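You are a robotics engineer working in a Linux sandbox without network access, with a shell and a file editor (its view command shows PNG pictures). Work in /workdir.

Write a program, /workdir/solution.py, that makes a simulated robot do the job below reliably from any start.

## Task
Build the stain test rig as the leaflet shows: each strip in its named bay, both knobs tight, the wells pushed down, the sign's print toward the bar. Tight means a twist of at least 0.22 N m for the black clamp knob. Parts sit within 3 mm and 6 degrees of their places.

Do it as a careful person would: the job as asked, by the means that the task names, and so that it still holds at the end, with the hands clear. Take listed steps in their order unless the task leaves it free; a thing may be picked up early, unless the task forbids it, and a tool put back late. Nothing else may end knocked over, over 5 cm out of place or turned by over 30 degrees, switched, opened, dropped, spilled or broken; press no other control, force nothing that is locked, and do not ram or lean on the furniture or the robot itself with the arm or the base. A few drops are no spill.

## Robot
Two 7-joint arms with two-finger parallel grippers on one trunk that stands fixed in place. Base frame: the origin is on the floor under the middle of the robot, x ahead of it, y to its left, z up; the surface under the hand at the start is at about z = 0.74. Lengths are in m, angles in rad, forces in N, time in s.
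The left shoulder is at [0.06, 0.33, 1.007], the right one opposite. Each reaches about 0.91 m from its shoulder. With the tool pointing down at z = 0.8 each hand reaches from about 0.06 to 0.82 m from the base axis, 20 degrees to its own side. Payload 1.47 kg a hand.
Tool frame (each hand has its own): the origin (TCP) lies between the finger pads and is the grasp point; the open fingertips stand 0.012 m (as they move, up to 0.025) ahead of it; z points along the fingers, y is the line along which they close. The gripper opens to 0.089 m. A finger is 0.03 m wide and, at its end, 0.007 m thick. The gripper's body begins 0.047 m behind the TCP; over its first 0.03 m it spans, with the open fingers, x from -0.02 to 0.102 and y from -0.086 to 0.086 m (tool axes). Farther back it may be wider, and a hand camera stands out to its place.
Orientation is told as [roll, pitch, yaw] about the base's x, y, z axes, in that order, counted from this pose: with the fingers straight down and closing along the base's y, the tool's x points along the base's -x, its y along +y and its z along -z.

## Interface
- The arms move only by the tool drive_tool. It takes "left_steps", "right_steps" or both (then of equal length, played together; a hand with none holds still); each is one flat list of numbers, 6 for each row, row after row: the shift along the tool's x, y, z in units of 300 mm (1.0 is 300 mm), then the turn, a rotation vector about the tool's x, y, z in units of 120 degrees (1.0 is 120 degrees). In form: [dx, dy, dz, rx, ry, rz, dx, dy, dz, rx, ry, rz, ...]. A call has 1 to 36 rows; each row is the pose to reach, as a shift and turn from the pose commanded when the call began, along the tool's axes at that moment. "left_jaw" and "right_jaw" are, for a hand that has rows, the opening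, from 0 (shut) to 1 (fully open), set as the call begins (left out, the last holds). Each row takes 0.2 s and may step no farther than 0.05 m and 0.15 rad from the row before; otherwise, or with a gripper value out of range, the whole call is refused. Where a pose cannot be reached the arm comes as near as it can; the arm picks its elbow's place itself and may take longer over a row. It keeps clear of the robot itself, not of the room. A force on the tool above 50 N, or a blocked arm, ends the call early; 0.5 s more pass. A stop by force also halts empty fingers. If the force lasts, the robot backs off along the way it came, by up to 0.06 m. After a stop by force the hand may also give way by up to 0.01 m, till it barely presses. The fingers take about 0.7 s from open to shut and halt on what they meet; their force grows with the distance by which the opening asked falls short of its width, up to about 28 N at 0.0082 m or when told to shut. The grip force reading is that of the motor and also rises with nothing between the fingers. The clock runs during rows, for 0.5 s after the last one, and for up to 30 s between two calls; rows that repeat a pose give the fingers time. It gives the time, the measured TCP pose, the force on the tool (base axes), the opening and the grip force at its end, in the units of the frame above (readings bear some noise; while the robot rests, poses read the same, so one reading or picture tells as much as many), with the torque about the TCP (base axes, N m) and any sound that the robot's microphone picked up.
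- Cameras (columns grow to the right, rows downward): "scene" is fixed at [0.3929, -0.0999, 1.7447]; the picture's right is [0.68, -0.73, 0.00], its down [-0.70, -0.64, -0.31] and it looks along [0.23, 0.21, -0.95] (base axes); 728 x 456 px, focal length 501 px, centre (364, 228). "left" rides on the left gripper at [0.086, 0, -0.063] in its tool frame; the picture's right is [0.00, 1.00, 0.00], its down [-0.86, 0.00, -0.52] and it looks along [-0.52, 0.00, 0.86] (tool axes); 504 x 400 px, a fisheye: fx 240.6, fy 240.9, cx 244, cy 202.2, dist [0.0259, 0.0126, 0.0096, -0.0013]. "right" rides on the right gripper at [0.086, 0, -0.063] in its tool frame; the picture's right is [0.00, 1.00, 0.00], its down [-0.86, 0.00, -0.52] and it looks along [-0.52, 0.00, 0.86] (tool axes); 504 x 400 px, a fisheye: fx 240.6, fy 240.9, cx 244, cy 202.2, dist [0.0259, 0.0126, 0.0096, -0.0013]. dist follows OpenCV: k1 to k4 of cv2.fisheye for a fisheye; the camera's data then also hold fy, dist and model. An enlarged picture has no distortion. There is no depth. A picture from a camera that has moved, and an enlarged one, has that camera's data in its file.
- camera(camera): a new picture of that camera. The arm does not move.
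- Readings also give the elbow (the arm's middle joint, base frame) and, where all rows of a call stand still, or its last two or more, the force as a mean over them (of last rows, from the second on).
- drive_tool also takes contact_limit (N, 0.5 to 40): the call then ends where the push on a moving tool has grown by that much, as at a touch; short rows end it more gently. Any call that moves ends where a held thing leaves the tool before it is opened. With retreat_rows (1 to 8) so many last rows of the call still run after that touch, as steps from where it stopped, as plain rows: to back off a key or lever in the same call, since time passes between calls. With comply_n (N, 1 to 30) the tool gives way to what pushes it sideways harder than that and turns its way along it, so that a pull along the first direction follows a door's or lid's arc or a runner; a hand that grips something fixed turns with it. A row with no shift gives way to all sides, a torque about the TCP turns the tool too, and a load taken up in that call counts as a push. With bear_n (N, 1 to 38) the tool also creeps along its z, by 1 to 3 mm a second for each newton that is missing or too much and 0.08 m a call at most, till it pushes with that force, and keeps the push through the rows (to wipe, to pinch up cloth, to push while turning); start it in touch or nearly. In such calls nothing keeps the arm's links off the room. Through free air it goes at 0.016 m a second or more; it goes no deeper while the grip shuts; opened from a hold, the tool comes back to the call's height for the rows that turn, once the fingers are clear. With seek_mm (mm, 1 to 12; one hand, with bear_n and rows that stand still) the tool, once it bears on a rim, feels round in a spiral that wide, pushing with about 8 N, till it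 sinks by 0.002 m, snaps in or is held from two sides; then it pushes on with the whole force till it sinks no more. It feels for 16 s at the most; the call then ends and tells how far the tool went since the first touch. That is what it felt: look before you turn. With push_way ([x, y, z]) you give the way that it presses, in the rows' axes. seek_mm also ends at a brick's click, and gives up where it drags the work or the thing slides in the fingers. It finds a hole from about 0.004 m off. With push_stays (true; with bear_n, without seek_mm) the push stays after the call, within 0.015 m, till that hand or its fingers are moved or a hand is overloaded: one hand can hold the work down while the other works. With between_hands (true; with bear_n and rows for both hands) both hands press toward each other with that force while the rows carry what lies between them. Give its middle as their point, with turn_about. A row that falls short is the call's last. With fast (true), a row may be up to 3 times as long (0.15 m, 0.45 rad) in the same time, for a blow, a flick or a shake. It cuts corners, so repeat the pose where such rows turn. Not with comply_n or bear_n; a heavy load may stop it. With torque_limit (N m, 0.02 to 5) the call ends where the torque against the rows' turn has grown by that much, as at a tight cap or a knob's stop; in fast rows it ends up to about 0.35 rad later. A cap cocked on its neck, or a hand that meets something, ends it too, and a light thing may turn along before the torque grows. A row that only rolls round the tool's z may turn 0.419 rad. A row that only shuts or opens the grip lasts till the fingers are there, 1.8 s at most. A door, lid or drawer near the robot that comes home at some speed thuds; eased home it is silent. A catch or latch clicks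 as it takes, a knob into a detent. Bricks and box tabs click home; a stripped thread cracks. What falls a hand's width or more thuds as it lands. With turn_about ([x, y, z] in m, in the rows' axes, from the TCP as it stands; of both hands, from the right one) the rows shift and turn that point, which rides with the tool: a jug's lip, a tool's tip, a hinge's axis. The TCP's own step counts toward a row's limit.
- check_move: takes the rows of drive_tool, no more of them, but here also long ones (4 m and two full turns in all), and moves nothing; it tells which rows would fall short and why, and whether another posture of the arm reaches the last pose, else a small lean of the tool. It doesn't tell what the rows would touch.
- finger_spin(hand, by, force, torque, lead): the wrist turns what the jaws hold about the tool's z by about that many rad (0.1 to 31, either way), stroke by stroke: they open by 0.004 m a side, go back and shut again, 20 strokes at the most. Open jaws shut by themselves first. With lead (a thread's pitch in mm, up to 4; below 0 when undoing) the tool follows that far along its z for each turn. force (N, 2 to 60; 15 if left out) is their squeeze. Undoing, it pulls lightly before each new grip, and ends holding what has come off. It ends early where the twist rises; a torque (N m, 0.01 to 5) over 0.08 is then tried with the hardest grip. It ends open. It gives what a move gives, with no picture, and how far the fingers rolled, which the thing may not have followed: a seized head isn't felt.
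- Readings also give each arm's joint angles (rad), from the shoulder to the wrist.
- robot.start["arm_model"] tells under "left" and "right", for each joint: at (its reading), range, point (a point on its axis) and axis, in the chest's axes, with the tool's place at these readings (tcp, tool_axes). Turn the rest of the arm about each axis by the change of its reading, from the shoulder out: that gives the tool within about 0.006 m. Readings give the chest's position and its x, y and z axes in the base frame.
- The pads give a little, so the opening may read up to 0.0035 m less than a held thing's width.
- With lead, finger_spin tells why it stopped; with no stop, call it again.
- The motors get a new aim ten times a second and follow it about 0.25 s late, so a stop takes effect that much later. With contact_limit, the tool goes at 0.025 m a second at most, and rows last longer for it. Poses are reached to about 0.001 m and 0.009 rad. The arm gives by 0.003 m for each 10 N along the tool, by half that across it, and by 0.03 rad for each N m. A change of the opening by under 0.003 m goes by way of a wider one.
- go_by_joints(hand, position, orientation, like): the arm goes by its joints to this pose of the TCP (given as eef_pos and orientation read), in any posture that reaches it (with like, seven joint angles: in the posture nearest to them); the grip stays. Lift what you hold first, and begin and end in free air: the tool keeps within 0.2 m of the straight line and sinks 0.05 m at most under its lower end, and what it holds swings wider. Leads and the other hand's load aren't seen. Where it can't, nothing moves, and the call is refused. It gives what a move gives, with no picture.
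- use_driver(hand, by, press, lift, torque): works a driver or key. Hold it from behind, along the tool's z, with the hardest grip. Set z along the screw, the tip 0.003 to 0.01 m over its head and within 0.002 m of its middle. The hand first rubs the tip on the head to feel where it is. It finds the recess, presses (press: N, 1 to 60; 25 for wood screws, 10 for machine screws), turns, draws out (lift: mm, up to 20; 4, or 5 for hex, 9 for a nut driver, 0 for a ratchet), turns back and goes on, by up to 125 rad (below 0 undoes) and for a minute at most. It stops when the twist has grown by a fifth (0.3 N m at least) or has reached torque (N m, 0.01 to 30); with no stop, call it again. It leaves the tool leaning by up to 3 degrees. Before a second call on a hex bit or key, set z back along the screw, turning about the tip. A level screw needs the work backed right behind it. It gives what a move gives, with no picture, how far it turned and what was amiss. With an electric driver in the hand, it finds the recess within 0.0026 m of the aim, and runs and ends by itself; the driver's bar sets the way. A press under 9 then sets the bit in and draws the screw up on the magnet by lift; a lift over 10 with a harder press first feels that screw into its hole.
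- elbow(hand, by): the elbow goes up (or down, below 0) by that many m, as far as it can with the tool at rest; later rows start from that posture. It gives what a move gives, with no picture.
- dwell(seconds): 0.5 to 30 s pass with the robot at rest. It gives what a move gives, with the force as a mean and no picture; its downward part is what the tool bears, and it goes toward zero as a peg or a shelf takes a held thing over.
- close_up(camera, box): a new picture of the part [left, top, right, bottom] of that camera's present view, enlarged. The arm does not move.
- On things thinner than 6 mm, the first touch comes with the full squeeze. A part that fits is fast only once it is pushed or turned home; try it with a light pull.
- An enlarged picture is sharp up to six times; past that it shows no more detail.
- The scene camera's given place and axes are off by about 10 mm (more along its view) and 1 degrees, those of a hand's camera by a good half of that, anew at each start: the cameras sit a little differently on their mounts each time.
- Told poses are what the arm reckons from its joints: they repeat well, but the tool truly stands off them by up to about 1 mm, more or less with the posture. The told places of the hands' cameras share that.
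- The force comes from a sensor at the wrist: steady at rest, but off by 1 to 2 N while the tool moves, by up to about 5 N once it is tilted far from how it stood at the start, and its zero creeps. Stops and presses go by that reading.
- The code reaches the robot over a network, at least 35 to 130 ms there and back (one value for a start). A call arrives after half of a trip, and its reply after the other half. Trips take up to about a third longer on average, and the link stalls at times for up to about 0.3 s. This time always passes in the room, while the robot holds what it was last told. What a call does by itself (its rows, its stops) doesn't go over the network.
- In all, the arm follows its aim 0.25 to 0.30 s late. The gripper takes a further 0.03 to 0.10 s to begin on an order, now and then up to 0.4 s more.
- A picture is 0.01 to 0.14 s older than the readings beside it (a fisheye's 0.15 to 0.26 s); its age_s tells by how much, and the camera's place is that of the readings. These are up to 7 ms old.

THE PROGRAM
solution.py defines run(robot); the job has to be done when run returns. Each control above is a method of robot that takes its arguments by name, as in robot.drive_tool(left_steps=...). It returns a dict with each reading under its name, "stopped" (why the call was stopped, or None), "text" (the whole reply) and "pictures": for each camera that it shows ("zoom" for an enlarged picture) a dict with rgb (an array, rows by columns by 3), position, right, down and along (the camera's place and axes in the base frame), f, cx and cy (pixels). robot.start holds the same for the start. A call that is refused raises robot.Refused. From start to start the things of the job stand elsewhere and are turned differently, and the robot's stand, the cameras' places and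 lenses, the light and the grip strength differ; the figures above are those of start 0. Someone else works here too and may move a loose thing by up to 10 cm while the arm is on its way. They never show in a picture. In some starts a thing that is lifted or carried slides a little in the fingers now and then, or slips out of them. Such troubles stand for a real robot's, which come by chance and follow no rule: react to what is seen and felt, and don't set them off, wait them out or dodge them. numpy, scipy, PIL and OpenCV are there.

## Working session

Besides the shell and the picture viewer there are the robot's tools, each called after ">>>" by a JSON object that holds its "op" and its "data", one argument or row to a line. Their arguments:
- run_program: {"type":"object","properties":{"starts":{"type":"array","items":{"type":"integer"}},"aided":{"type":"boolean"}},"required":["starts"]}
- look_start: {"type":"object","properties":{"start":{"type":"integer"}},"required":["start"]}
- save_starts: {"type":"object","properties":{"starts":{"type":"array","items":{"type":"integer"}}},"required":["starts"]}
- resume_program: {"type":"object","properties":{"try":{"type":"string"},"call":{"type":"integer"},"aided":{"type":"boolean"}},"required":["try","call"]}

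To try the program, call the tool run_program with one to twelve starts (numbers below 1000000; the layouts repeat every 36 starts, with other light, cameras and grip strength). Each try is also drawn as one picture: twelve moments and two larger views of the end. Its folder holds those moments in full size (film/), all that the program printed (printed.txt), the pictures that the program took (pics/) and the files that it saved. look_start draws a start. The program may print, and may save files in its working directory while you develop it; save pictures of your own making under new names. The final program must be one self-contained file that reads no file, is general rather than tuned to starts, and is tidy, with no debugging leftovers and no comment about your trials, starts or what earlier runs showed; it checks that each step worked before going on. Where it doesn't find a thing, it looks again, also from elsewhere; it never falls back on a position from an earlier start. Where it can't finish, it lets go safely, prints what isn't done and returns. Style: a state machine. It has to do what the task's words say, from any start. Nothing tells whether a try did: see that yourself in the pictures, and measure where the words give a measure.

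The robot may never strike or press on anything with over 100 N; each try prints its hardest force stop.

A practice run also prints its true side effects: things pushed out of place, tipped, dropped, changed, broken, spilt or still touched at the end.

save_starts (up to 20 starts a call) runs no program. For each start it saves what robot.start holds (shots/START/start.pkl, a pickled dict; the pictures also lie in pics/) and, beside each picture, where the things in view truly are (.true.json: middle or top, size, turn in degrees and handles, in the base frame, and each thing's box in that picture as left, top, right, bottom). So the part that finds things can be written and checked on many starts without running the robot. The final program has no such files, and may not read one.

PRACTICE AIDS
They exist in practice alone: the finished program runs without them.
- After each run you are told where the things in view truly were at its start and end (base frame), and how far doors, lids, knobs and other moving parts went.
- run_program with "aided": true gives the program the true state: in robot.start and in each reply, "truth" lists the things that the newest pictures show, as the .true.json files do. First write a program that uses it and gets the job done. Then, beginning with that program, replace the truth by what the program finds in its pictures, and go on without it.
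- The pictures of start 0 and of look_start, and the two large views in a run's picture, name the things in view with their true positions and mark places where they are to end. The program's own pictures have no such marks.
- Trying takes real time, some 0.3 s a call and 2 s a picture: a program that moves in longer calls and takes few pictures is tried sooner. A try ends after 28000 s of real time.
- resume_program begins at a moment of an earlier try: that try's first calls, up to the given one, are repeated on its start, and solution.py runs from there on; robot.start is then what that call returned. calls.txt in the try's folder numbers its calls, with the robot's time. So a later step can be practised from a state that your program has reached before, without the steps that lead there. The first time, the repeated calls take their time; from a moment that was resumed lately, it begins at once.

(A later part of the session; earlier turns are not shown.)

```bash
cd /workdir && cat src/f_find.py src/g_arm.py
```

```text
# ------------------------------------------------------------------ finding things

CELL = 3 * MM


def nearest(views, place, count):
    """The views that show a place from closest by."""
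    showing = [view for view in views if view.shows(np.array([place]))[0]]
    return sorted(showing, key=lambda view: np.linalg.norm(view.eye - place))[:count]


def find_rig(views, built_in):
    """The rig, by the pattern of its dark fences and slot."""
    step, best = 2.5 * MM, Fit(pose())
    ground = flat_grid(WORK_LOW, WORK_HIGH, step, TABLE_Z + PLATE[2] + 3 * MM)
    window = flat_grid((-0.125, -0.125), (0.126, 0.126), step, 2 * MM)
    drawn = cv2.GaussianBlur(hidden(100 * Z, window, RIG_SHAPE.solids).astype(np.float32), (0, 0), 1.2)
    drawn -= cv2.GaussianBlur(drawn, (0, 0), 5)
    middle = (len(drawn) - 1) / 2
    for view in views:
        light = tints(view.colours(view.project(ground)))[..., 2]
        dark = np.minimum(cv2.morphologyEx(light, cv2.MORPH_BLACKHAT, np.ones((11, 11))), 0.8)
        matches = []
        for yaw in range(0, 360, 4):
            turned = cv2.warpAffine(drawn, cv2.getRotationMatrix2D((middle, middle), yaw, 1), drawn.shape)
            _, score, _, (j, i) = cv2.minMaxLoc(cv2.filter2D(dark, -1, turned))
            matches.append((score, *ground[i, j, :2], TABLE_Z + PLATE[2], yaw * DEG))
        guess = level(*max(matches)[1:])
        for start in (guess, guess @ level(0, 2 * ROW_Y, 0, np.pi)):
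            best = max(best, sight_rig(view, start, RIG_SHAPE + built_in), key=lambda f: f.support * min(f.seen, 0.7))
    return best


def likely_places(views, kind, rest, ground, allowed, count):
    """Places on the ground above which a patch of the kind's colour and size stands out."""
    marks = np.vstack([apply(spin @ rest, kind.marks) for spin in spins(48)])
    edges = (np.arange(-14, 16) - 0.5) * CELL
    patch = np.histogram2d(marks[:, 0], marks[:, 1], (edges, edges))[0]
    like = likeness(views, kind.colour, ground + Z * marks[:, 2].mean())
    width = np.median(kind.size) / CELL
    blob = (cv2.filter2D(like, -1, patch / patch.sum()) - ndimage.gaussian_filter(like, width)) * allowed
    peaks = (blob == ndimage.maximum_filter(blob, int(1.5 * width))) & (blob > 0.04)
    return ground[peaks][np.argsort(-blob[peaks])[:count]]


def cover(views, kind, start, places, turns):
    """The pose near `start`, spread so along and about the room's axes, that lies most on its colour."""
    dice, scale = np.random.default_rng(0), np.r_[places, turns]
    best = np.zeros((1, 6))
    for width, count in ((1.0, 900), (0.3, 300), (0.12, 300), (0.04, 200)):
        tries = np.vstack([best, best[dice.integers(len(best), size=count)]
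                           + dice.normal(0, width, (count, 6)) * scale])
        axes = Rotation.from_euler("xyz", tries[:, 3:]).as_matrix() @ start[:3, :3]
        points = kind.marks @ axes.transpose(0, 2, 1) + (start[:3, 3] + tries[:, :3])[:, None]
        order = np.argsort(-likeness(views, kind.colour, points).mean(1))
        best = tries[order[:8]]
        scale[5] = min(scale[5], 0.6)
    return pose(start[:3, 3] + best[0, :3], axes[order[0]])


def resting_doubt(at, across, up, tip, yaw):
    """The spread of a pose of which one axis stands upright."""
    upright = np.abs(at[2, :3]) == np.abs(at[2, :3]).max()
    return spread(*np.where(upright, up, across), *np.where(upright, yaw, tip))


def merit(views, kind, found):
    """How well a fitted pose agrees with the pictures' edges and colours, from 0 to 1."""
    around = found.pose[:3, 3] + ring(kind.size.max() / 2 + 0.025)
    contrast = (likeness(views, kind.colour, apply(found.pose, kind.marks)).mean()
                - np.quantile(likeness(views, kind.colour, around), 0.4))
    return found.support * np.clip(contrast / 0.6, 0, 1) * min(1.0, found.seen / 0.4)


def identify(views, kind, place, rests, solids):
    """The best pose for a part of this kind that rests on the place, with its merit."""
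    views, options = nearest(views, place + 0.02 * Z, 3), [(0.0, None)]
    for rest in rests if views else ():
        reach = kind.size.max() / 4
        guess = cover(views, kind, pose(place) @ rest, (reach, reach, 0), (0, 0, 3))
        doubt = resting_doubt(guess, 3, 0.7, 0.5, 0.3 / kind.size.max())
        found = fit(views, kind.shape, guess, doubt, solids, 160)
        options.append((merit(views, kind, found), found.pose))
    return max(options, key=lambda option: option[0])


def find_leaflet(views):
    starts = (level(0.8, y, TABLE_Z, -np.pi / 2) @ LEAFLET.rests[0] for y in (-0.2, 0, 0.2))
    guesses = (cover(views, LEAFLET, start, (0.03, 0.08, 0), (0, 0, 0.08)) for start in starts)
    return max((fit(views, LEAFLET.shape, guess, spread(8, 8, 3, 0.5, 0.7, 2)) for guess in guesses),
               key=lambda found: found.support)


def find_wall(views):
    """Where the table ends on the left."""
    ground = flat_grid((0.35, 0.3), (0.8, 1.0), CELL, TABLE_Z)
    table = np.quantile(likeness(views, ((0, 0, 0), (0.15, 0.2, 1.0)), ground), 0.8, axis=0)
    return ground[0, np.argmax(np.r_[table[:-1], 0] < 0.5), 1]


# ------------------------------------------------------------------ the arms

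FULL_OPEN = 0.0888
CRUISE_Z = TABLE_Z + 0.095      # whatever travels stays above this, clear of all parts
RELEASE = 8 * MM                # the jaws open by this much to let go
SHOULDER_Y = 0.33
UPPER_ARM, UPPER_KINK = 0.2977, 0.1773
FOREARM, FOREARM_KINK = 0.3512, 0.2225
WRIST_OUT, WRIST_BACK = 0.076, 0.2468
STRETCH = 0.646                 # farthest that the wrist is taken from the shoulder
BULGE = 0.15                    # the forearm stands out to the left of the elbow by this much
ROLL_RANGE = 2.8


class Trouble(Exception):
    """A step did not work as it should."""


def tip_depth(opening):
    """How far the fingertips stand ahead of the TCP."""
    return np.interp(opening / MM, (0, 20, 36, 50, 70, 89), (25, 25.3, 24.6, 22.9, 18.8, 12.4)) * MM


def hand_boxes(opening):
    """Fingers, links, body, camera and wrist as (low, high) corners in the tool frame."""
    w, d = opening / 2 / MM, tip_depth(opening) / MM
    finger = [((-15.5, w, d - 17), (15.5, w + 7.5, d)),
              ((-15.5, w, d - 41), (15.5, w + 13, d - 16)),
              ((-17, w, -50), (17, w + 21, d - 39)),
              ((-20, 0, -80), (20, w + 42, -47))]
    other = [((a[0], -b[1], a[2]), (b[0], -a[1], b[2])) for a, b in finger]
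    rest = [((-40, -60, -150), (40, 60, -52)),
            ((40, -25, -110), (120, 25, -66)),
            ((70, -22, -66), (105, 22, -46)),
            ((-55, -55, -290), (55, 55, -150))]
    return np.array(finger + other + rest) * MM


def box_corners(boxes):
    return np.vstack([corners(high - low, (high + low) / 2) for low, high in boxes])


def box_planes(low, high):
    return np.vstack([np.column_stack([np.eye(3), -high]), np.column_stack([-np.eye(3), low])])


def gap(tool, opening, points, load=None, upright=1.0):
    """The distance, up to 40 mm, from the hand and its load to the points; height counts `upright` times."""
    bodies = [(tool, hand_boxes(opening))]
    if load is not None:
        bodies.append((tool @ load.pose, np.outer((-0.5, 0.5), load.kind.size)[None]))
    least = 0.04
    for t, boxes in bodies:
        local = apply(inv(t), points)
        local = local[((local > boxes[:, 0].min(0) - least) & (local < boxes[:, 1].max(0) + least)).all(1), None]
        ways = (local - np.clip(local, boxes[:, 0], boxes[:, 1])) @ t[:3, :3].T * (1, 1, upright)
        least = np.linalg.norm(ways, axis=-1).min(initial=least)
    return least


def angle_about(a, b, axis):
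    return np.arctan2(np.linalg.det([a, b, axis]), a @ b - (a @ axis) * (b @ axis))


def cross(a, b):
    return np.array([a[1] * b[2] - a[2] * b[1], a[2] * b[0] - a[0] * b[2], a[0] * b[1] - a[1] * b[0]])


def between(a, b, share):
    step = inv(a) @ b
    return a @ pose(step[:3, 3] * share, rot(rotvec(step) * share))


class Link:
    """The robot, and its newest readings."""

    def __init__(self, robot):
        self.robot, self.readings = robot, dict(robot.start)

    def call(self, control, **arguments):
        try:
            reply = getattr(self.robot, control)(**arguments)
        except self.robot.Refused as refusal:
            raise Trouble(f"{control} was refused: {refusal}") from None
        self.readings.update(reply)
        return reply


class Arm:
    """One arm with its hand and camera. `aim` is the pose that it was last told to take."""

    def __init__(self, link, side, room):
        self.link, self.side, self.room = link, side, room
        start = link.readings
        model = start["arm_model"][side]
        chest = pose(start["chest position"], np.transpose(start["chest axes"]))
        u, _, vt = np.linalg.svd(np.transpose(model["tool_axes"]))
        self.model = (np.array(model["at"]), apply(chest, model["point"]),
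                      unit(model["axis"]) @ chest[:3, :3].T, chest @ pose(model["tcp"], u @ vt))
        self.limits = np.transpose(model["range"]) + np.array([[0.15], [-0.15]])
        self.limits[:, 6] = -ROLL_RANGE, ROLL_RANGE
        self.shoulder = self.model[1][0]
        self.signs = np.where(np.arange(7) % 2, 1, np.sign(self.model[2][0][2]))
        self.mount = Mount()
        self.finder = View(start["pictures"][side], self.mount)
        self.camera = inv(self.tool) @ self.finder.told
        self.aim = self.tool
        self.load = None

    def read(self, name):
        return np.array(self.link.readings[f"{self.side}_{name}"])

    @property
    def tool(self):
        axes = Rotation.from_euler("xyz", self.read("orientation")).as_matrix() @ TOOL_DOWN
        return pose(self.read("eef_pos"), axes)

    @property
    def opening(self):
        return float(self.read("grip_width"))

    # kinematics

    def frame(self, place, pointing, swivel=0.0):
        """The shoulder-to-wrist vector, the elbow's hinge, the forearm's axis and the wrist's way out."""
        forearm = unit((place - self.shoulder) * (1, 1, 0))
        for _ in range(5):
            out = unit(forearm - pointing * (forearm @ pointing))
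            wrist = place - WRIST_BACK * pointing - WRIST_OUT * out - self.shoulder
            span = np.linalg.norm(wrist)
            hinge = rot(wrist / span * swivel) @ unit(cross(Z, wrist))
            bend = np.arccos(np.clip((FOREARM ** 2 + span ** 2 - UPPER_ARM ** 2) / (2 * FOREARM * span), -1, 1))
            forearm = rot(hinge * (bend + FOREARM_KINK)) @ wrist / span
        return wrist, hinge, forearm, out

    def pose_at(self, place, roll, pointing=-Z):
        """The tool pose at which the last joint stands at about `roll`; at 0 the camera is outermost."""
        place, pointing = np.asarray(place, float), unit(pointing)
        x = rot(pointing * roll) @ self.frame(place, pointing)[3]
        return pose(place, np.column_stack([x, cross(pointing, x), pointing]))

    def roll_of(self, t):
        return angle_about(self.frame(t[:3, 3], t[:3, 2])[3], t[:3, 0], t[:3, 2])

    def raised(self, t, height):
        """The pose that much higher, drawn in as far as the arm's reach requires."""
        t = shift(z=height) @ t
        for _ in range(3):
            wrist = self.frame(t[:3, 3], t[:3, 2])[0]
            beyond = np.linalg.norm(wrist) - STRETCH
            if beyond > 0:
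                t = pose(-(beyond + 2 * MM) * unit(wrist * (1, 1, 0))) @ t
        return t

    def forward(self, joints):
        """The tool's pose, and how far to the left the arm stands out."""
        at, points, axes, tool = self.model
        t, places, ways = np.eye(4), [], []
        for point, axis, change in zip(points, axes, joints - at):
            places.append(apply(t, point))
            ways.append(t[:3, :3] @ axis)
            spin = rot(axis * change)
            t = t @ pose(point - spin @ point, spin)
        elbow, wrist, hinge = places[3], places[4], ways[3]
        left = max(elbow[1] + 0.07, elbow[1] + BULGE * hinge[1],
                   (elbow[1] + wrist[1]) / 2 + BULGE * hinge[1], wrist[1] + 0.12)
        return t @ tool, left

    def posture(self, goal, near=np.zeros(7)):
        """Joint angles for a pose, with the elbow up and clear of the side wall; None if out of reach."""
        for swivel in (0.0, 0.15, 0.3, 0.45, 0.6, 0.8):
            wrist, hinge, forearm, out = self.frame(goal[:3, 3], goal[:3, 2], swivel)
            span = np.linalg.norm(wrist)
            if not 0.19 < span < STRETCH:
                return None
            lift = np.arccos((UPPER_ARM ** 2 + span ** 2 - FOREARM ** 2) / (2 * UPPER_ARM * span))
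            upper = rot(-hinge * (lift + UPPER_KINK)) @ wrist / span
            pointing = goal[:3, 2]
            knuckle = cross(out, pointing)
            options = [self.signs * (angle_about(Y, pivot, Z), angle_about(Z, upper, pivot),
                                     angle_about(pivot, hinge, upper),
                                     angle_about(upper, forearm, hinge) % (2 * np.pi),
                                     angle_about(hinge, knuckle, forearm),
                                     angle_about(forearm, pointing, knuckle),
                                     angle_about(out, goal[:3, 0], pointing))
                       for pivot in np.outer((1, -1), unit(cross(Z, upper)))]
            options = [q for q in options if (q > self.limits[0]).all() and (q < self.limits[1]).all()]
            if not options:
                return None
            joints = min(options, key=lambda q: np.abs(q - near).sum() + np.abs(q).sum())
            reached, left = self.forward(joints)
            if np.abs(reached - goal).max() > 0.012 or joints[5] < 0.2:
                return None
            if left < self.room.wall_y - 0.04:
                return joints
        return None

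    # moves

    def drive(self, poses, opening=None, **options):
        """Play poses as rows. Returns whether the touch that was asked for has stopped them."""
        steps = [inv(self.aim) @ p for p in poses]
        options[f"{self.side}_steps"] = [
            float(v) for s in steps for v in np.r_[s[:3, 3] / 0.3, rotvec(s) / (120 * DEG)]]
        if opening is not None:
            options[f"{self.side}_jaw"] = float(np.clip(opening / FULL_OPEN, 0, 1))
        stopped = self.link.call("drive_tool", **options)["stopped"]
        if not stopped:
            self.aim = poses[-1]
            return False
        way = poses[-1][:3, 3] - self.aim[:3, 3]
        if "row's line" in stopped and way @ way > 1e-8:
            self.aim = between(self.aim, poses[-1], (self.tool - self.aim)[:3, 3] @ way / (way @ way))
        else:
            self.aim = self.tool
        if "as was asked" not in stopped:
            raise Trouble(stopped)
        return True

    def line(self, goal, step):
        change = inv(self.aim) @ goal
        count = int(max(np.linalg.norm(change[:3, 3]) / step, np.linalg.norm(rotvec(change)) / 0.1)) + 1
        count = min(count, 34)
        return [between(self.aim, goal, (k + 1) / count) for k in range(count)]

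    def glide(self, goal, opening=None, step=0.02):
        self.drive(self.line(goal, step) + [goal], opening)

    def touch(self, goal, force, step=4 * MM):
        """Go straight toward the goal; returns whether a touch of that force ended the move."""
        return self.drive(self.line(goal, step) + [goal], contact_limit=force)

    def rise(self, height, step=0.012):
        heights = np.linspace(0, height, int(height / step) + 2)[1:]
        self.drive([self.raised(self.aim, up) for up in np.r_[heights, height]])

    def jaws(self, opening):
        self.drive([self.aim] * 3, opening)

    def outline(self, t):
        """The corner points of the hand and its load at a pose."""
        points = box_corners(hand_boxes(self.opening))
        if self.load is not None:
            points = np.vstack([points, apply(self.load.pose, corners(self.load.kind.size))])
        return apply(t, points)

    def cruising(self, t):
        return self.raised(t, max(0.0, CRUISE_Z - self.outline(t)[:, 2].min()))

    def sweeps_clear(self, start, end):
        """Whether going evenly from one set of joint angles to another keeps off everything."""
        path = [self.forward(start + (end - start) * share) for share in np.linspace(0, 1, 17)]
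        if max(left for _, left in path) > max(path[0][1] + 0.002, self.room.wall_y - 0.025):
            return False
        places = np.array([t[:3, 3] for t, _ in path])
        if np.linalg.norm(places - np.linspace(places[0], places[-1], len(path)), axis=1).max() > 0.16:
            return False
        if places[:, 2].min() < min(places[0, 2], places[-1, 2]) - 0.035:
            return False
        if min(self.outline(t)[:, 2].min() for t, _ in path) < CRUISE_Z - 0.015:
            return False
        tall = self.room.tall_points()
        gaps = [gap(t, self.opening, tall, self.load) for t, _ in path]
        return min(gaps) >= min(0.025, gaps[0] - 0.003, gaps[-1] - 0.003)

    def route(self, start, joints, goal, depth):
        """Poses with joint angles that lead to the goal, or None."""
        end = self.posture(goal, joints)
        if end is None:
            return None
        if self.sweeps_clear(joints, end):
            return [(goal, end)]
        middle = (start[:3, 3] + goal[:3, 3]) / 2
        inward = unit((self.shoulder - middle) * (1, 1, 0))
        detours = ((0, 0.02, 0), (0.1, 0.04, 0), (0.2, 0.06, 0), (0, 0.04, 0.12), (0.12, 0.08, 0.15))
        for back, up, aside in detours[:5 * depth]:
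            via = self.cruising(self.pose_at(middle + back * inward + up * Z - aside * Y,
                                             (joints[6] + end[6]) / 2 * self.signs[6],
                                             start[:3, 2] + goal[:3, 2]))
            first = self.route(start, joints, via, depth - 1)
            second = first and self.route(via, first[-1][1], goal, depth - 1)
            if second:
                return first + second
        return None

    def travel(self, goal, opening=None):
        """Go up, set the jaws, and go across above the parts and down to the goal."""
        missing = (self.cruising(self.aim) - self.aim)[2, 3]
        if missing > MM:
            self.rise(missing)
        if opening is not None and abs(opening - self.opening) > MM:
            self.jaws(opening)
        above = self.cruising(goal)
        routes = (self.route(self.aim, self.read("joint angles"), above, depth) for depth in (1, 2))
        legs = next(filter(None, routes), None)
        if legs is None:
            raise Trouble(f"the {self.side} arm has no clear way to {np.round(goal[:3, 3], 2)}")
        for t, joints in legs:
            angles = Rotation.from_matrix(t[:3, :3] @ TOOL_DOWN).as_euler("xyz")
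            stopped = self.link.call("go_by_joints", hand=self.side, position=t[:3, 3].tolist(),
                                     orientation=angles.tolist(), like=joints.tolist())["stopped"]
            self.aim = self.tool if stopped else t
            if stopped:
                raise Trouble(stopped)
        self.glide(goal)

    def spin(self, angle, torque):
        """Turn what is between the fingers down its thread; returns whether it has met that torque."""
        stopped = self.link.call("finger_spin", hand=self.side, by=float(angle), torque=torque,
                                 lead=float(np.sign(angle)) * THREAD_PITCH / MM)["stopped"]
        self.aim = self.tool
        if stopped and "torque asked for" not in stopped:
            raise Trouble(stopped)
        return bool(stopped)

    def park(self):
        place, roll = ((0.33, 0.3, 1.02), 1.2) if self.side == "left" else ((0.3, -0.5, 1.02), -1.2)
        if np.linalg.norm(self.aim[:3, 3] - place) > 0.01:
            self.travel(self.pose_at(place, roll))

    # pictures

    def can_hover(self, t):
        return self.posture(t) is not None and gap(t, FULL_OPEN, self.room.tall_points()) > 0.03

    def station(self, place, height, roll):
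        """A pose from which the camera has a good view of a place, or None."""
        inward = unit((0.35 - place[0], self.shoulder[1] / 3 - place[1], 0))
        for back in np.arange(0, 0.3, 0.04):
            t = self.pose_at(place + height * Z + back * inward, roll, -0.5 * Z - back * inward)
            if self.can_hover(t):
                return t
        return None

    def look(self, points=None):
        """A picture from this hand, enlarged on the points if there are any."""
        tool = self.tool
        hand = [box_planes(low - MM, high + MM) @ inv(tool) for low, high in hand_boxes(self.opening)[:9]]
        if points is None:
            return View(self.link.call("camera", camera=self.side)["pictures"][self.side], self.mount, hand)
        self.finder.told = tool @ self.camera
        pixels = self.finder.project(points)
        low = np.clip(pixels.min(0) - 10, 0, self.finder.size - 60)
        high = np.clip(pixels.max(0) + 10, low + 60, self.finder.size)
        reply = self.link.call("close_up", camera=self.side, box=[int(v) for v in np.r_[low, high]])
        return View(reply["pictures"]["zoom"], self.mount, hand)
```

```bash
cd /workdir && cat src/h_room.py src/i_plan.py
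```

```text
# ------------------------------------------------------------------ the room

SURE, LIKELY = 0.6, 0.42        # merits at which a search for a part ends, and at which it is worth a close look


class Room:
    """Where things are, as far as they have been seen."""

    def __init__(self):
        self.wall_y = SHOULDER_Y + 0.17     # until the wall is seen, the left arm keeps this close
        self.rig = None
        self.leaflet = None
        self.parts = []
        self.mistaken = []
        self.ground = flat_grid(WORK_LOW, WORK_HIGH, CELL, TABLE_Z)
        self.bare = np.zeros(self.ground.shape[:2], bool)
        self.clutter = self.bare.copy()
        self.table = self.bare.copy()

    def loose(self, kind):
        return [part for part in self.parts if part.kind is kind and not part.built_in]

    def built_in(self):
        """The solids of the parts on the rig, in its frame."""
        return together(part.kind.shape.at(inv(self.rig) @ part.pose) for part in self.parts if part.built_in).blank()

    def solids(self, without=None):
        """What may hide a part from a camera."""
        things = [part for part in self.parts + [self.leaflet] if part not in (None, without)]
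        return [planes for part in things for planes in part.solids]

    def tall_points(self):
        wall = lattice((0.8, 0, 0.5), (0.6, self.wall_y, TABLE_Z + 0.25), 0.02)
        return wall if self.leaflet is None else np.vstack([wall, self.leaflet.skin])

    def points(self, place, without=None):
        """Points on all that stands near a place."""
        clouds = [self.tall_points(), apply(self.rig, RIG_SKIN), self.ground[self.clutter] + 0.024 * Z]
        points = np.vstack(clouds + [part.skin for part in self.parts if part is not without])
        return points[np.linalg.norm(points - place, axis=1) < 0.33]

    def footprint(self, points, margin):
        cells = np.rint((points[:, :2] - WORK_LOW) / CELL).astype(np.int32)
        mask = cv2.fillConvexPoly(np.zeros(self.bare.shape, np.uint8), cv2.convexHull(cells[:, ::-1].copy()), 1)
        return cv2.distanceTransform(1 - mask, cv2.DIST_L2, 5) <= margin / CELL

    def taken(self, margin):
        """The ground under the parts."""
        return np.any([self.footprint(part.skin, margin) for part in self.parts] + [~self.table], 0)

    def under_rig(self, margin):
        return self.footprint(apply(self.rig, corners(PLATE)), margin)

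    def free_spots(self, part, wish):
        """Bare places with room for the part, those nearest the wish first."""
        free = (self.bare | self.footprint(part.skin, 0.025)) & ~self.clutter & self.table & ~self.under_rig(0.01)
        for other in self.parts:
            if other is not part:
                free &= ~self.footprint(other.skin, 0.01)
        needed = min(part.kind.size.max() / 2 + 0.035, 0.165)
        spots = self.ground[ndimage.distance_transform_edt(free) * CELL > needed]
        spots = spots[np.argsort(np.linalg.norm(spots[:, :2] - wish[:2], axis=1))]
        while len(spots):
            yield spots[0]
            spots = spots[np.linalg.norm(spots - spots[0], axis=1) > 0.09]

    def move_rig(self, at):
        at = level(*at[:2, 3], TABLE_Z + PLATE[2], yaw_of(at))
        for part in self.parts:
            if part.built_in:
                part.pose = at @ inv(self.rig) @ part.pose
        self.rig = at

    def map_bounds(self, views):
        """Find the wall, the leaflet and the part of the table in front of them."""
        self.wall_y = find_wall(views)
        like = ndimage.binary_opening(likeness(views, TABLE_COLOUR, self.ground) > 0.5, iterations=5)
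        labels = ndimage.label(ndimage.binary_dilation(like, iterations=3))[0] * like
        large = (np.bincount(labels.ravel()) * CELL ** 2 > 0.05)[labels] & like
        self.table = ndimage.binary_erosion(self.footprint(self.ground[large], 0), iterations=2)
        found = find_leaflet(views)
        if found.support > 0.35:
            self.leaflet = Part(LEAFLET, found.pose)
            board = self.leaflet.skin
            self.table &= ~self.footprint(np.vstack([board, board + 0.3 * X]), 5 * MM)

    def find_parts(self, views, area):
        """Forget the loose parts in an area of the ground, and find what lies there now."""
        self.parts = [part for part in self.parts
                      if part.built_in or not (area & self.footprint(part.pose[None, :3, 3], 0)).any()]
        for thorough in (False, True):
            for kind, count in NEEDED.items():
                missing = count - sum(part.kind is kind for part in self.parts)
                if missing:
                    self.find_kind(views, area, kind, missing, thorough)
        flat = likeness(views, TABLE_COLOUR, self.ground)
        raised = np.max([likeness([view], TABLE_COLOUR, self.ground + 0.014 * Z) for view in views], 0)
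        clutter = ndimage.binary_opening((raised < 0.3) & ~self.taken(0.02) & ~self.under_rig(0.012), iterations=2)
        self.bare[area], self.clutter[area] = (ndimage.median_filter(flat, 3) > 0.45)[area], clutter[area]

    def find_kind(self, views, area, kind, count, thorough):
        """Add up to `count` parts: as they are laid out or, if thorough, lying anyhow."""
        on_rig = self.under_rig(0)
        allowed = area & ~self.taken(0) & ~on_rig
        solids = self.solids() + PLATE_SHAPE.at(self.rig).solids
        options = [identify(views, kind, place, [rest], solids)
                   for rest in kind.rests[:None if thorough else 1]
                   for place in likely_places(views, kind, rest, self.ground, allowed, 2 * count + 2)]
        for score, at in sorted(options, key=lambda option: -option[0]):
            others = self.parts + [part for part in self.mistaken if part.kind is kind]
            if count and score > (LIKELY if thorough else SURE) and all(apart(at, p.pose) > 0.02 for p in others):
                self.parts.append(Part(kind, at))
                count -= 1


# ------------------------------------------------------------------ planning grasps

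STRAIGHT_DOWN = 0.036           # the last stretch of the way down onto a part
TILTS = np.array([0, 8, -8, 16, -16, 24, -24, 32, -32, 40, -40, 50, -50, 58, -58, 66, -66]) * DEG


@dataclass
class Move:
    """One arm carries a part from `start` to `end`; `hold` is the tool's pose in the part's frame."""
    arm: Arm
    start: np.ndarray
    end: np.ndarray
    hold: np.ndarray
    width: float
    opening: float
    cost: float


def underside(at):
    """The axis of a part that points most nearly down."""
    down = -at[2, :3]
    return np.sign(down) * (np.arange(3) == np.argmax(np.abs(down)))


def slant(axes):
    return np.arccos(np.clip(-axes[2, 2], -1, 1))


def grips(kind, at, leans):
    """Ways to close on a part: its pose or a twin of that, the closing line and the tool's axes there."""
    tried = []
    for twin, line, side in itertools.product(kind.twins, kind.closings, (1, -1)):
        start, closing = at @ twin, side * line
        way, down = start[:3, :3] @ closing, -start[2, :3]
        if abs(way[2]) > 0.45 or any(way @ other > 0.999 for other in tried):
            continue
        if line is not kind.closings[0] and abs(down @ kind.closings[0]) < 0.45:
            continue
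        tried.append(way)
        for tilt, lean in itertools.product(TILTS, leans):
            ahead = rot(closing * tilt) @ unit(down - closing * (closing @ down))
            yield start, closing, np.column_stack([cross(closing, ahead), closing, ahead]) @ rot(X * lean), lean


def hold_for(kind, closing, axes, undersides):
    """The tool's pose on a part that gives the pads the best purchase, with the fingers off its supports."""
    width = abs(kind.patch @ closing)
    patch = lattice(np.minimum(kind.patch, 0.09) * (1 - np.abs(closing)), kind.centre, 2 * MM, inside=True)
    across = np.linspace(-0.024, 0.024, 25)[:, None] * axes[:, 0] + kind.centre
    depth = np.full(len(across), 0.012)
    for down in undersides:
        half = abs(kind.size @ down) / 2
        free = kind.keep_free if down[2] else min(2.5 * MM, half / 3)
        corner = 15.5 * MM * abs(axes[:, 0] @ down) + (width / 2 + 0.012) * abs(axes[:, 1] @ down)
        depth = np.minimum(depth, (half - free - corner - across @ down) / max(axes[:, 2] @ down, 0.05))
    tips = across + depth[:, None] * axes[:, 2]
    local = (patch - tips[:, None]) @ axes
    touched = (np.abs(local[..., 0]) < 15 * MM) & (local[..., 2] < -0.5 * MM) & (local[..., 2] > -0.03)
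    area = touched.sum(1)
    off = touched @ patch / np.maximum(area, 1)[:, None] - kind.centre
    lever = np.linalg.norm(off * (1 - np.abs(undersides[-1])), axis=1)
    best = np.argmax(area / (1 + (lever / 0.008) ** 2) - 20 * np.linalg.norm(across - kind.centre, axis=1))
    return pose(tips[best] - axes[:, 2] * (tip_depth(width) + MM), axes) if area[best] > 5 else None


def clearance(arm, tool, opening, points):
    """The room round the hand as it comes down on a pose; 0 if the arm cannot go that way."""
    if apply(tool, box_corners(hand_boxes(opening)[8:]))[:, 2].min() < TABLE_Z + 6 * MM:
        return 0.0
    if any(arm.posture(t) is None for t in (tool, shift(z=STRAIGHT_DOWN) @ tool, arm.raised(tool, 0.1))):
        return 0.0
    return min(gap(arm.raised(tool, up), opening, points, upright=4) for up in (0, 0.015, 0.035, 0.07))


def best_move(arms, room, part, at, ends, steepest, leans=(0.0,)):
    """The easiest way to carry a part that lies at a pose to one of the ends, or None."""
    kind, options, best = part.kind, [], None
    for (start, closing, axes, lean), end in itertools.product(grips(kind, at, leans), ends):
        slants = np.array([slant(start[:3, :3] @ axes), slant(end[:3, :3] @ axes)])
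        if slants[0] < TILTS.max() + 0.1 and slants[1] < steepest:
            options.append(((slants + slants ** 2).sum() + 10 * abs(lean), start, end, closing, axes))
    here, there = room.points(at[:3, 3], part), room.points(ends[0][:3, 3], part)
    holds, rooms = {}, {}

    def room_at(arm, tool, opening, points):
        key = (arm.side, opening, *tool[:3].round(3).ravel())
        if key not in rooms:
            rooms[key] = clearance(arm, tool, opening, points)
        return rooms[key]

    for base, start, end, closing, axes in sorted(options, key=lambda option: option[0]):
        if best is not None and base > best.cost:
            break
        width, undersides = abs(kind.patch @ closing), (underside(start), underside(end))
        key = tuple(np.vstack([axes, *undersides]).round(2).ravel())
        if key not in holds:
            hold = hold_for(kind, closing, axes, undersides)
            holds[key] = hold if hold is not None and gap(hold, width + 0.03, kind.skin) > 4 * MM else None
        if holds[key] is None:
            continue
        pick, put = start @ holds[key], end @ holds[key]
        for (rank, arm), (spare, worry) in itertools.product(enumerate(arms), ((0.016, 0), (0.009, 0.3))):
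            opening = min(width + spare, FULL_OPEN)
            first = room_at(arm, pick, opening, here)
            second = first > 3 * MM and room_at(arm, put, width + RELEASE, there)
            if second > 3 * MM:
                cost = (base + worry + 0.1 * rank + sum(max(0, 1 - g / 0.012) ** 2 for g in (first, second))
                        + 0.02 * (arm.roll_of(pick) ** 2 + arm.roll_of(put) ** 2)
                        + 0.5 * np.linalg.norm(at[:3, 3] - arm.shoulder) - 0.3)
                if best is None or cost < best.cost:
                    best = Move(arm, start, end, holds[key], width, opening, cost)
    return best


def final_move(arms, room, part, at, goal):
    return best_move(arms, room, part, at, [goal @ twin for twin in part.kind.twins], 42 * DEG)


def relay_move(arms, room, part, goal):
    """A move to a free spot from which the part is easier to take: nearer, or the right way up."""
    kind, at = part.kind, part.pose
    wish = (at[:3, 3] + (0.45, np.clip(at[1, 3], -0.2, 0.2), 0)) / 2
    spots = list(itertools.islice(room.free_spots(part, wish), 4))
    rests = [rest for rest in kind.rests if apply(rest, corners(kind.size))[:, 2].min() < MM]
    for rest, leans, spot in itertools.product(rests, ((0.0,), (-11 * DEG, 11 * DEG)), spots):
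        upright = tilt_of(rest) < 0.1
        if upright or tilt_of(rest) < min(tilt_of(at @ twin) for twin in kind.twins) - 1:
            move = best_move(arms, room, part, at, [pose(spot) @ spin @ rest for spin in spins(12)], 70 * DEG, leans)
            if move and (not upright or final_move(arms, room, part, move.end, goal)):
                return move
    return None
```

```bash
cd /workdir && cat src/j_job.py dev/hook.py dev/util.py
```

```text
# ------------------------------------------------------------------ the job

TIGHT = 0.4                     # N m asked of the wrist, well over the 0.22 that a knob must keep
KNOB_TRAVEL = 8.4 * MM          # a knob drops over its stud until it stands this far above the bar
TOUCH = 4.0                     # N
PUSH = 9.0                      # N
NUDGES = np.array([(0, 0), (0, 0), (1, 0), (-1, 0), (0, 1), (0, -1), (1.8, 0.6), (-1.8, -0.6),
                   (-0.8, 1.4), (0.8, -1.4)]) * 0.8 * MM


@dataclass(eq=False)
class Step:
    """One part's place on the rig, and the part once it is there."""
    name: str
    kind: Kind
    place: np.ndarray
    part: Part = None
    troubles: int = 0


def leaflet_steps():
    bar_top = STRIP[2] + BAR[2]
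    return ([Step(f"{name} strip in its bay", STRIPS[name], shift(x, ROW_Y, STRIP[2] / 2))
             for name, x in BAY_X.items()]
            + [Step("clamp bar on the studs", CLAMP_BAR, shift(0, ROW_Y, bar_top - BAR[2] / 2))]
            + [Step(f"knob {n} tight", CLAMP_KNOB, shift(x, ROW_Y, bar_top + KNOB[2] / 2))
               for n, x in enumerate(STUD_X, 1)]
            + [Step(f"well down on the {name} strip", STAIN_WELL, shift(x, ROW_Y, STRIP[2] + WELL[2] / 2))
               for name, x in BAY_X.items()]
            + [Step("sign in its slot, print toward the bar", TEST_SIGN, shift(0, SLOT_Y, SIGN[2] / 2))])


def misfit(kind, at, goal):
    """How far a part is from its goal, and by what angle."""
    if kind in (CLAMP_KNOB, STAIN_WELL):
        angle = min(tilt_of(inv(goal) @ at @ twin) for twin in kind.twins)
    else:
        angle = min(np.linalg.norm(rotvec(inv(goal) @ at @ twin)) for twin in kind.twins)
    return np.linalg.norm((at - goal)[:3, 3]), angle


class State(Enum):
    SURVEY = auto()         # look over the whole table
    CHOOSE = auto()         # take the leaflet's next step and plan its move
    SEARCH = auto()         # look round the place where a part was lost
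    APPROACH = auto()       # go over the part and look closely
    GRASP = auto()
    SET_DOWN = auto()       # put the part on a free spot, for a better grip
    CARRY = auto()
    SEAT = auto()           # line the part up with its place and lower it in
    TIGHTEN = auto()
    CHECK = auto()          # see that the part sits as it should
    INSPECT = auto()        # see that all of them still do
    RECOVER = auto()
    FINISH = auto()         # clear the hands and report
    END = auto()


class Job:
    """The state machine. Each state is the method of its name, which returns the next state."""

    def __init__(self, robot):
        link = Link(robot)
        self.room = Room()
        self.arms = [Arm(link, side, self.room) for side in ("left", "right")]
        self.steps = leaflet_steps()
        self.step = self.steps[0]
        self.part = self.move = self.lost_at = None
        self.relaying = False
        self.surveys = self.nudges = 0

    def run(self):
        state = State.SURVEY
        while state is not State.END:
            try:
                state = getattr(self, state.name.lower())()
            except Trouble as trouble:
                print(f"{self.step.name}, {state.name.lower()}: {trouble}")
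                self.step.troubles += 1
                state = State.RECOVER if self.step.troubles < 14 else State.FINISH

    @property
    def arm(self):
        """The arm at work; the other one is parked."""
        return self.arms[0]

    @property
    def goal(self):
        return self.room.rig @ self.step.place

    def use(self, arm):
        self.arms.sort(key=lambda other: other is not arm)
        self.arms[1].park()

    # looking

    def views_from(self, stations):
        views = []
        for station in stations:
            if station is not None and self.arm.can_hover(station):
                self.arm.travel(station)
                if self.arm.opening < FULL_OPEN - 5 * MM:
                    self.arm.jaws(FULL_OPEN)
                views.append(self.arm.look())
        return views

    def views_round(self, place, height):
        rolls = (-2.1, 0, 2.1) if self.arm.roll_of(self.arm.aim) < 0 else (2.1, 0, -2.1)
        return self.views_from(self.arm.station(place, height, roll) for roll in rolls)

    def sweep(self, arm):
        """Views of this arm's half of the table, from other places each time."""
        self.use(arm)
        side = np.sign(arm.shoulder[1])
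        x, yaw = ((0.58, 90), (0.46, 60), (0.64, 115))[self.surveys % 3]
        axes = rot(Z * side * yaw * DEG) @ TOOL_DOWN @ rot(Y * 10 * DEG)
        views = self.views_from(pose((x, side * y, 1.0), axes) for y in (0.08, 0.26))
        if side > 0:
            self.room.wall_y = find_wall(views)
        return views + self.views_from([pose((x, min(side * 0.45, self.room.wall_y - 0.24), 0.97), axes)])

    def calibrate(self, arm):
        self.use(arm)
        middle = self.room.rig[:3, 3]
        views = self.views_round(middle, 0.14 + 0.01 * (self.surveys % 3))
        views += self.views_from([pose(0.12 * unit((arm.shoulder - middle) * (1, 1, 0))) @ arm.aim])
        found = fit_mount(views, self.room.rig)
        if found.support < 0.75:
            arm.mount.fix = pose()
            raise Trouble(f"the {arm.side} camera's pictures of the rig do not agree")
        arm.mount.calibrated = True
        self.room.move_rig(found.pose)

    def face(self, kind, at):
        """Go where the camera looks at the front (-y) of a part."""
        stations = [self.arm.station(at[:3, 3], kind.size[2] / 2 + 0.07, roll) for roll in np.linspace(-2.7, 2.7, 13)]
        stations = [t for t in stations if t is not None]
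        if not stations:
            raise Trouble(f"there is no place from which to see the {kind.name}")
        self.arm.travel(min(stations, key=lambda t: unit((inv(at) @ t @ self.arm.camera)[:3, 3])[1]))

    def close_view(self, kind, *poses):
        box = corners(np.minimum(kind.size + 0.016, 0.3))
        return self.arm.look(np.vstack([apply(at, box) for at in poses]))

    def refit_rig(self, views, solids):
        found = fit(views, RIG_SHAPE, self.room.rig, spread(1.5, 1.5, 0.6, 0.15, 0.15, 0.5), solids, 900)
        if found.seen > 0.05 and found.support < 0.5:
            raise Trouble("the rig is not where it was")
        if found.seen <= 0.05:
            return self.room.rig
        self.room.move_rig(found.pose)
        return found.pose

    def line_up(self):
        """Measure the held part and its place in the same pictures; returns the pose to set it at."""
        arm, kind, room = self.arm, self.step.kind, self.room
        held = arm.tool @ arm.load.pose
        views = [self.close_view(kind, held, self.goal), arm.look()]
        across = np.abs(arm.load.pose[1, :3]) > 0.7
        found = max((fit(views[:1], kind.shape, held,
                         spread(*np.where(across, 0.7, 1.5 * slide), *np.where(across, 1.5 * slide, 0.3)))
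                     for slide in (1, 4)), key=lambda f: f.support)
        if found.support < 0.4:
            raise Trouble(f"the {kind.name} does not sit in the fingers as it did")
        arm.load.pose = inv(arm.tool) @ found.pose
        solids = kind.shape.at(found.pose).solids
        goal = self.refit_rig(views, solids + room.solids(self.part)) @ self.step.place
        if kind is STAIN_WELL:
            bar = next(step for step in self.steps if step.kind is CLAMP_BAR)
            holes = fit(views, CLAMP_BAR.shape, goal @ inv(self.step.place) @ bar.place,
                        spread(1, 1, 0.6, 0.1, 0.1, 0.3), solids + room.solids(bar.part), 1200)
            if holes.support > 0.6:
                goal = holes.pose @ inv(bar.place) @ self.step.place
        goal = level(*goal[:3, 3], yaw_of(goal))
        return min((goal @ twin for twin in kind.twins), key=lambda end: np.linalg.norm(rotvec(inv(end) @ found.pose)))

    def sits(self, step, views, rig):
        """Whether the pictures show the step's part in its place, and the pose that they show."""
        goal, part = rig @ step.place, step.part or self.part
        yaw = 10 if step.kind is CLAMP_KNOB else 1
        tip = min(2.5, 0.15 / step.kind.size.max())
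        found = fit(views, step.kind.shape, goal, spread(1.2, 1.2, 2.5, tip, tip, yaw),
                    self.room.solids(part) + RIG_SHAPE.at(rig).solids, 500)
        distance, angle = misfit(step.kind, found.pose, goal)
        return found.support > 0.45 and distance < 2.5 * MM and angle < 5 * DEG, found

    # handling

    def let_go(self):
        self.arm.load = None
        self.arm.jaws(self.arm.opening + RELEASE)

    def lower_and_let_go(self, tool):
        arm = self.arm
        arm.travel(arm.cruising(tool))
        if not arm.touch(shift(z=STRAIGHT_DOWN) @ tool, TOUCH):
            arm.touch(shift(z=-4 * MM) @ tool, TOUCH)
        self.part.pose = arm.tool @ arm.load.pose
        self.let_go()
        arm.rise(0.07)

    def holding(self):
        return self.arm.load is not None and abs(self.arm.opening - self.move.width) < min(0.008, 0.6 * self.move.width)

    # states

    def survey(self):
        room = self.room
        views = [view for arm in list(self.arms) for view in self.sweep(arm)]
        self.surveys += 1
        found = find_rig(views, room.built_in())
        if found.support < 0.6:
            raise Trouble("the rig's base is not in sight")
        room.move_rig(found.pose)
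        for arm in list(self.arms):
            if not arm.mount.calibrated:
                room.map_bounds(views)
                self.calibrate(arm)
        room.map_bounds(views)
        room.find_parts(views, room.table)
        return State.CHOOSE

    def choose(self):
        self.part = self.lost_at = None
        open_steps = [step for step in self.steps if step.part is None]
        if not open_steps:
            return State.INSPECT
        self.step = open_steps[0]
        parts = sorted(self.room.loose(self.step.kind), key=lambda part: apart(part.pose, self.goal))
        if not parts:
            raise Trouble(f"no {self.step.kind.name} is in sight")
        for self.relaying, part in itertools.product((False, True), parts):
            self.move = (relay_move(self.arms, self.room, part, self.goal) if self.relaying
                         else final_move(self.arms, self.room, part, part.pose, self.goal))
            if self.move:
                self.part = part
                return State.APPROACH
        raise Trouble(f"no grip on the {self.step.kind.name} is within reach")

    def search(self):
        place = np.r_[self.lost_at[:2], TABLE_Z]
        self.use(min(self.arms, key=lambda arm: np.linalg.norm(place - arm.shoulder) + 0.1 * (arm is not self.arm)))
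        views = self.views_round(place, 0.19)
        if len(views) < 2:
            return State.SURVEY
        self.part = self.lost_at = None
        if np.linalg.norm(self.room.rig[:3, 3] - place) < 0.2:
            self.refit_rig(views, self.room.solids())
        self.room.find_parts(views, self.room.table & (np.linalg.norm(self.room.ground - place, axis=-1) < 0.2))
        return State.CHOOSE

    def approach(self):
        move, part, kind = self.move, self.part, self.part.kind
        self.use(move.arm)
        self.lost_at = part.pose[:3, 3]
        if kind is TEST_SIGN:
            self.face(kind, part.pose)
        else:
            self.arm.travel(self.arm.raised(move.start @ move.hold, 0.075), move.opening)
        view = self.close_view(kind, move.start)
        tip = 2 if kind is TEST_SIGN else 0.3
        found = fit([view], kind.shape, move.start, resting_doubt(move.start, 3, 0.6, tip, 0.25 / kind.size.max()),
                    self.room.solids(part), 400)
        if found.support < 0.55:
            raise Trouble(f"the {kind.name} is not where it was seen")
        part.pose, move.start = found.pose, found.pose
        return State.GRASP

    def grasp(self):
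        arm, move = self.arm, self.move
        tool = move.start @ move.hold
        if self.part.kind is TEST_SIGN:
            arm.travel(arm.raised(tool, 0.06), move.opening)
        arm.glide(arm.raised(tool, 0.06))
        if arm.drive([arm.raised(tool, up) for up in np.r_[np.linspace(0.056, 0, 15), 0]], contact_limit=TOUCH):
            raise Trouble("the fingers met something on their way down")
        arm.jaws(0)
        held = inv(arm.tool) @ move.start
        held[1, 3] = 0
        arm.load = Part(self.part.kind, held)
        if not self.holding():
            raise Trouble(f"the fingers closed to {arm.opening / MM:.0f} mm")
        arm.rise(STRAIGHT_DOWN, 6 * MM)
        self.nudges = 0
        return State.SET_DOWN if self.relaying else State.CARRY

    def set_down(self):
        self.lower_and_let_go(self.move.end @ self.move.hold)
        self.lost_at = self.move.end[:3, 3]
        self.step.troubles += 1
        return State.SEARCH

    def carry(self):
        self.arm.travel(self.arm.cruising(self.move.end @ self.move.hold))
        self.move.end = self.line_up()
        return State.SEAT

    def seat(self):
        arm, kind = self.arm, self.step.kind
        hover = shift(z=kind.entry + 0.012) @ self.move.end @ inv(arm.load.pose)
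        arm.glide(shift(z=max(0.0, (arm.aim - hover)[2, 3])) @ hover)
        if arm.touch(hover, TOUCH):
            raise Trouble(f"the {kind.name} met something above its place")
        self.move.end = self.line_up()
        nudge = self.room.rig[:3, :2] @ NUDGES[self.nudges]
        stop = KNOB_TRAVEL if kind is CLAMP_KNOB else 0.0
        tool = pose(nudge + stop * Z) @ self.move.end @ inv(arm.load.pose)
        arm.glide(shift(z=kind.entry - stop + 5 * MM) @ tool, step=4 * MM)
        arm.touch(shift(z=-4 * MM) @ tool, TOUCH, 2 * MM)
        if (arm.tool - tool)[2, 3] > 2.6 * MM:
            arm.rise(max(4 * MM, (hover - arm.aim)[2, 3]), 4 * MM)
            self.nudges += 1
            if self.nudges == len(NUDGES):
                raise Trouble(f"the {kind.name} does not go in")
            return State.SEAT
        if kind in (STAIN_WELL, TEST_SIGN):
            arm.touch(shift(z=-5 * MM) @ arm.aim, PUSH, MM)
        self.part.pose = shift(z=stop) @ self.move.end
        self.lost_at = self.goal[:3, 3]
        self.let_go()
        return State.TIGHTEN if kind is CLAMP_KNOB else State.CHECK

    def tighten(self):
        arm = self.arm
        above_middle = CLAMP_KNOB.keep_free - KNOB[2] / 2 + tip_depth(KNOB[0]) + MM
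        tool = arm.pose_at(self.part.pose[:3, 3] + above_middle * Z, np.clip(arm.roll_of(arm.aim), -2.5, 2.5))
        arm.glide(shift(z=8 * MM) @ arm.aim, KNOB[0] + 0.016)
        arm.glide(shift(z=8 * MM) @ tool)
        arm.glide(tool)
        lowest = self.goal[2, 3] + above_middle - 2.5 * MM
        while not arm.spin(np.clip((arm.aim[2, 3] - lowest) / THREAD_PITCH * 2 * np.pi, 2, 31), TIGHT):
            if arm.aim[2, 3] < lowest + 0.3 * MM:
                raise Trouble("the knob turns without getting tight")
        if not arm.spin(1.5, TIGHT):
            raise Trouble("the knob has not stayed tight")
        return State.CHECK

    def check(self):
        step, part = self.step, self.part
        self.arm.rise(0.07)
        if step.kind is TEST_SIGN:
            self.face(step.kind, self.goal)
        part.pose = self.goal
        views = [self.close_view(step.kind, self.goal), self.arm.look()]
        good, found = self.sits(step, views[:1], self.refit_rig(views, self.room.solids()))
        if not good:
            raise Trouble(f"the {step.kind.name} does not sit in its place")
        step.part, part.built_in = part, True
        print(f"done: {step.name}")
        return State.CHOOSE

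    def inspect(self):
        views = self.views_round(self.room.rig[:3, 3], 0.18)
        rig = self.refit_rig(views, self.room.solids())
        for step in self.steps:
            if not self.sits(step, views, rig)[0]:
                step.part.built_in, step.part = False, None
        return State.FINISH

    def recover(self):
        arm = self.arm
        if self.holding():
            self.lower_and_let_go(self.move.start @ self.move.hold)
        elif arm.load is not None:
            self.lost_at = arm.tool[:3, 3]
            self.room.parts.remove(self.part)
            self.let_go()
        return State.SURVEY if self.lost_at is None else State.SEARCH

    def finish(self):
        for clear_up in (self.recover, self.arms[0].park, self.arms[1].park):
            try:
                clear_up()
            except Trouble as trouble:
                print(f"while clearing the hands: {trouble}")
        left = [step.name for step in self.steps if step.part is None]
        print("Not done: " + "; ".join(left) if left else "The rig is built.")
        return State.END


def run(robot):
    Job(robot).run()

# ---- dev hook
import pickle,time,sys,copy
np.set_printoptions(precision=4,suppress=True,linewidth=220)
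_LOG=open('trace.txt','w'); _VIEWS=[]; _J=[]; _STATES=[]; _N=[0]
def _w(*a): print(*a,file=_LOG,flush=True)
_print=print
def print(*a,**k):
    _print(*a,**k)
    if not k: _print('>>',*a,file=_LOG)
_look=Arm.look
def _look2(self,points=None):
    v=_look(self,points); v.n=len(_VIEWS); d={k:x for k,x in v.__dict__.items() if k not in('mount','likenesses')}
    d['rgb']=cv2.imencode('.png',v.rgb)[1]; _VIEWS.append((sys._getframe(2).f_code.co_name,self.side,d,self.tool)); return v
Arm.look=_look2
_fit=fit
def fit(views,shape,guess,doubt,solids=(),count=300):
    f=_fit(views,shape,guess,doubt,solids,count); fr=sys._getframe(1)
    while fr.f_code.co_name.startswith('<'): fr=fr.f_back
    if 'self' in fr.f_locals and isinstance(fr.f_locals['self'],Job):
        d=inv(guess)@f.pose; n=[k.name for k in NEEDED if k.shape is shape]
        _w('    fit',fr.f_code.co_name,n[0] if n else 'rig','v',[v.n for v in views],'sup %.2f seen %.2f'%(f.support,f.seen),(d[:3,3]*1e3).round(1),(rotvec(d)/DEG).round(1))
    return f
_call=Link.call
def _call2(self,control,**a):
    r=_call(self,control,**a); _N[0]+=1
    if r.get('stopped') or r.get('heard') or control=='finger_spin':
        h=_J[0].arm.side; _w('    call',_N[0],control,'t',r.get('clock'),str(r.get('stopped'))[:70],'HEARD %s'%r['heard'] if r.get('heard') else '',r.get('fingers rolled',''),r.get(h+'_eef_pos'),r.get(h+'_wrist_force'),r.get(h+'_grip_width'))
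    return r
Link.call=_call2
def _wrap(name):
    f=getattr(Job,name)
    def g(self):
        _J[:]=[self]; t=time.process_time(); _w(name.upper(),'call',_N[0],'view',len(_VIEWS),self.arm.side,self.arm.tool[:3,3],self.arm.opening)
        _STATES.append((name,_N[0],len(_VIEWS),dict(rig=self.room.rig,wall=self.room.wall_y,leaflet=self.room.leaflet and self.room.leaflet.pose,parts=[(p.kind.name,p.pose,p.built_in) for p in self.room.parts],side=self.arm.side,maps=np.packbits([self.room.table,self.room.bare,self.room.clutter]) if name in('choose','search') else None,lost=self.lost_at)))
        r=f(self)
        if name in('survey','search'): _w('    wall',self.room.wall_y,'rig',self.room.rig[:2,3],round(yaw_of(self.room.rig)/DEG,1),*['%s%s%d/%d'%(p.kind.name[:5],p.pose[:3,3].round(3),yaw_of(p.pose)/DEG,tilt_of(p.pose)/DEG) for p in self.room.parts if not p.built_in],'cpu %.0f'%(time.process_time()-t))
        if name=='choose' and self.part: m=self.move; _w('    plan',m.arm.side,'relay' if self.relaying else '','slants %.0f %.0f'%(slant(m.start@m.hold)/DEG,slant(m.end@m.hold)/DEG),'open %.0f cost %.2f'%(m.opening*1e3,m.cost),m.start[:3,3],m.end[:3,3],'cpu %.1f'%(time.process_time()-t))
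        return r
    setattr(Job,name,g)
for _s in State:
    if _s is not State.END: _wrap(_s.name.lower())
def run(robot):
    j=Job(robot)
    try: j.run()
    finally: pickle.dump(dict(log=_VIEWS,states=_STATES,start={k:v for k,v in robot.start.items()},truth=None,fix={a.side:a.mount.fix for a in j.arms}),open('log.pkl','wb'))
import sys,json,pickle,glob,os
sys.path.insert(0,'/workdir/dev')
import numpy as np, cv2
from PIL import Image
np.set_printoptions(precision=4,suppress=True,linewidth=170)
def load_src(names):
    g={}
    exec(''.join(open(f).read() for n in names for f in sorted(glob.glob(f'/workdir/src/{n}_*.py'))),g)
    return g
def pic(path):
    d=json.load(open(path.replace('.png','.json'))); d['rgb']=np.asarray(Image.open(path).convert('RGB')); return d
def ortho(v,T,xr,yr,res,z=0.0):
    """x to the right, y up, in frame T"""
    xs=np.arange(xr[0],xr[1],res); ys=np.arange(yr[1],yr[0],-res)
    G=np.stack(list(np.meshgrid(xs,ys))+[np.full((len(ys),len(xs)),z)],-1)
    uv=v.project(G@T[:3,:3].T+T[:3,3]).astype(np.float32)
    return cv2.remap(v.rgb,uv[...,0],uv[...,1],cv2.INTER_CUBIC)
def save(a,name,gain=1.0):
    if gain!=1: a=(255*(a/255.)**(1/gain)).astype('uint8')
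    Image.fromarray(a).save('/workdir/view/'+name+'.png')
def grid(ims,cols):
    h=max(i.shape[0] for i in ims); w=max(i.shape[1] for i in ims)
    M=np.zeros((h*((len(ims)+cols-1)//cols),w*cols,3),'uint8')
    for k,i in enumerate(ims): M[h*(k//cols):h*(k//cols)+i.shape[0],w*(k%cols):w*(k%cols)+i.shape[1]]=i if i.ndim==3 else i[...,None]
    return M
def overlay(g,v,shape,T,sc=1,gain=1.3,col=(0,255,0),im=None,n=500,solids=()):
    if im is None: im=cv2.resize((255*(v.rgb/255.)**(1/gain)).astype('uint8'),None,fx=sc,fy=sc,interpolation=cv2.INTER_CUBIC)
    P=g['apply'](T,shape.outline(g['apply'](g['inv'](T),v.eye),n)[0])
    P=P[v.shows(P,shape.at(T).solids+list(solids))]
    for p in v.project(P):
        x,y=((p+.5)*sc).astype(int); im[y,x]=col
    return im
def mkview(g,d,mount):
    v=g['View'].__new__(g['View']); v.__dict__.update(d); v.mount=mount; return v
def loadlog(g,path):
    D=pickle.load(open(path+'/log.pkl','rb')); M={h:g['Mount'](f) for h,f in D['fix'].items()}
    return [(tag,h,mkview(g,d,M[h]),tool) for tag,h,d,tool in D['log']],D['truth']
```

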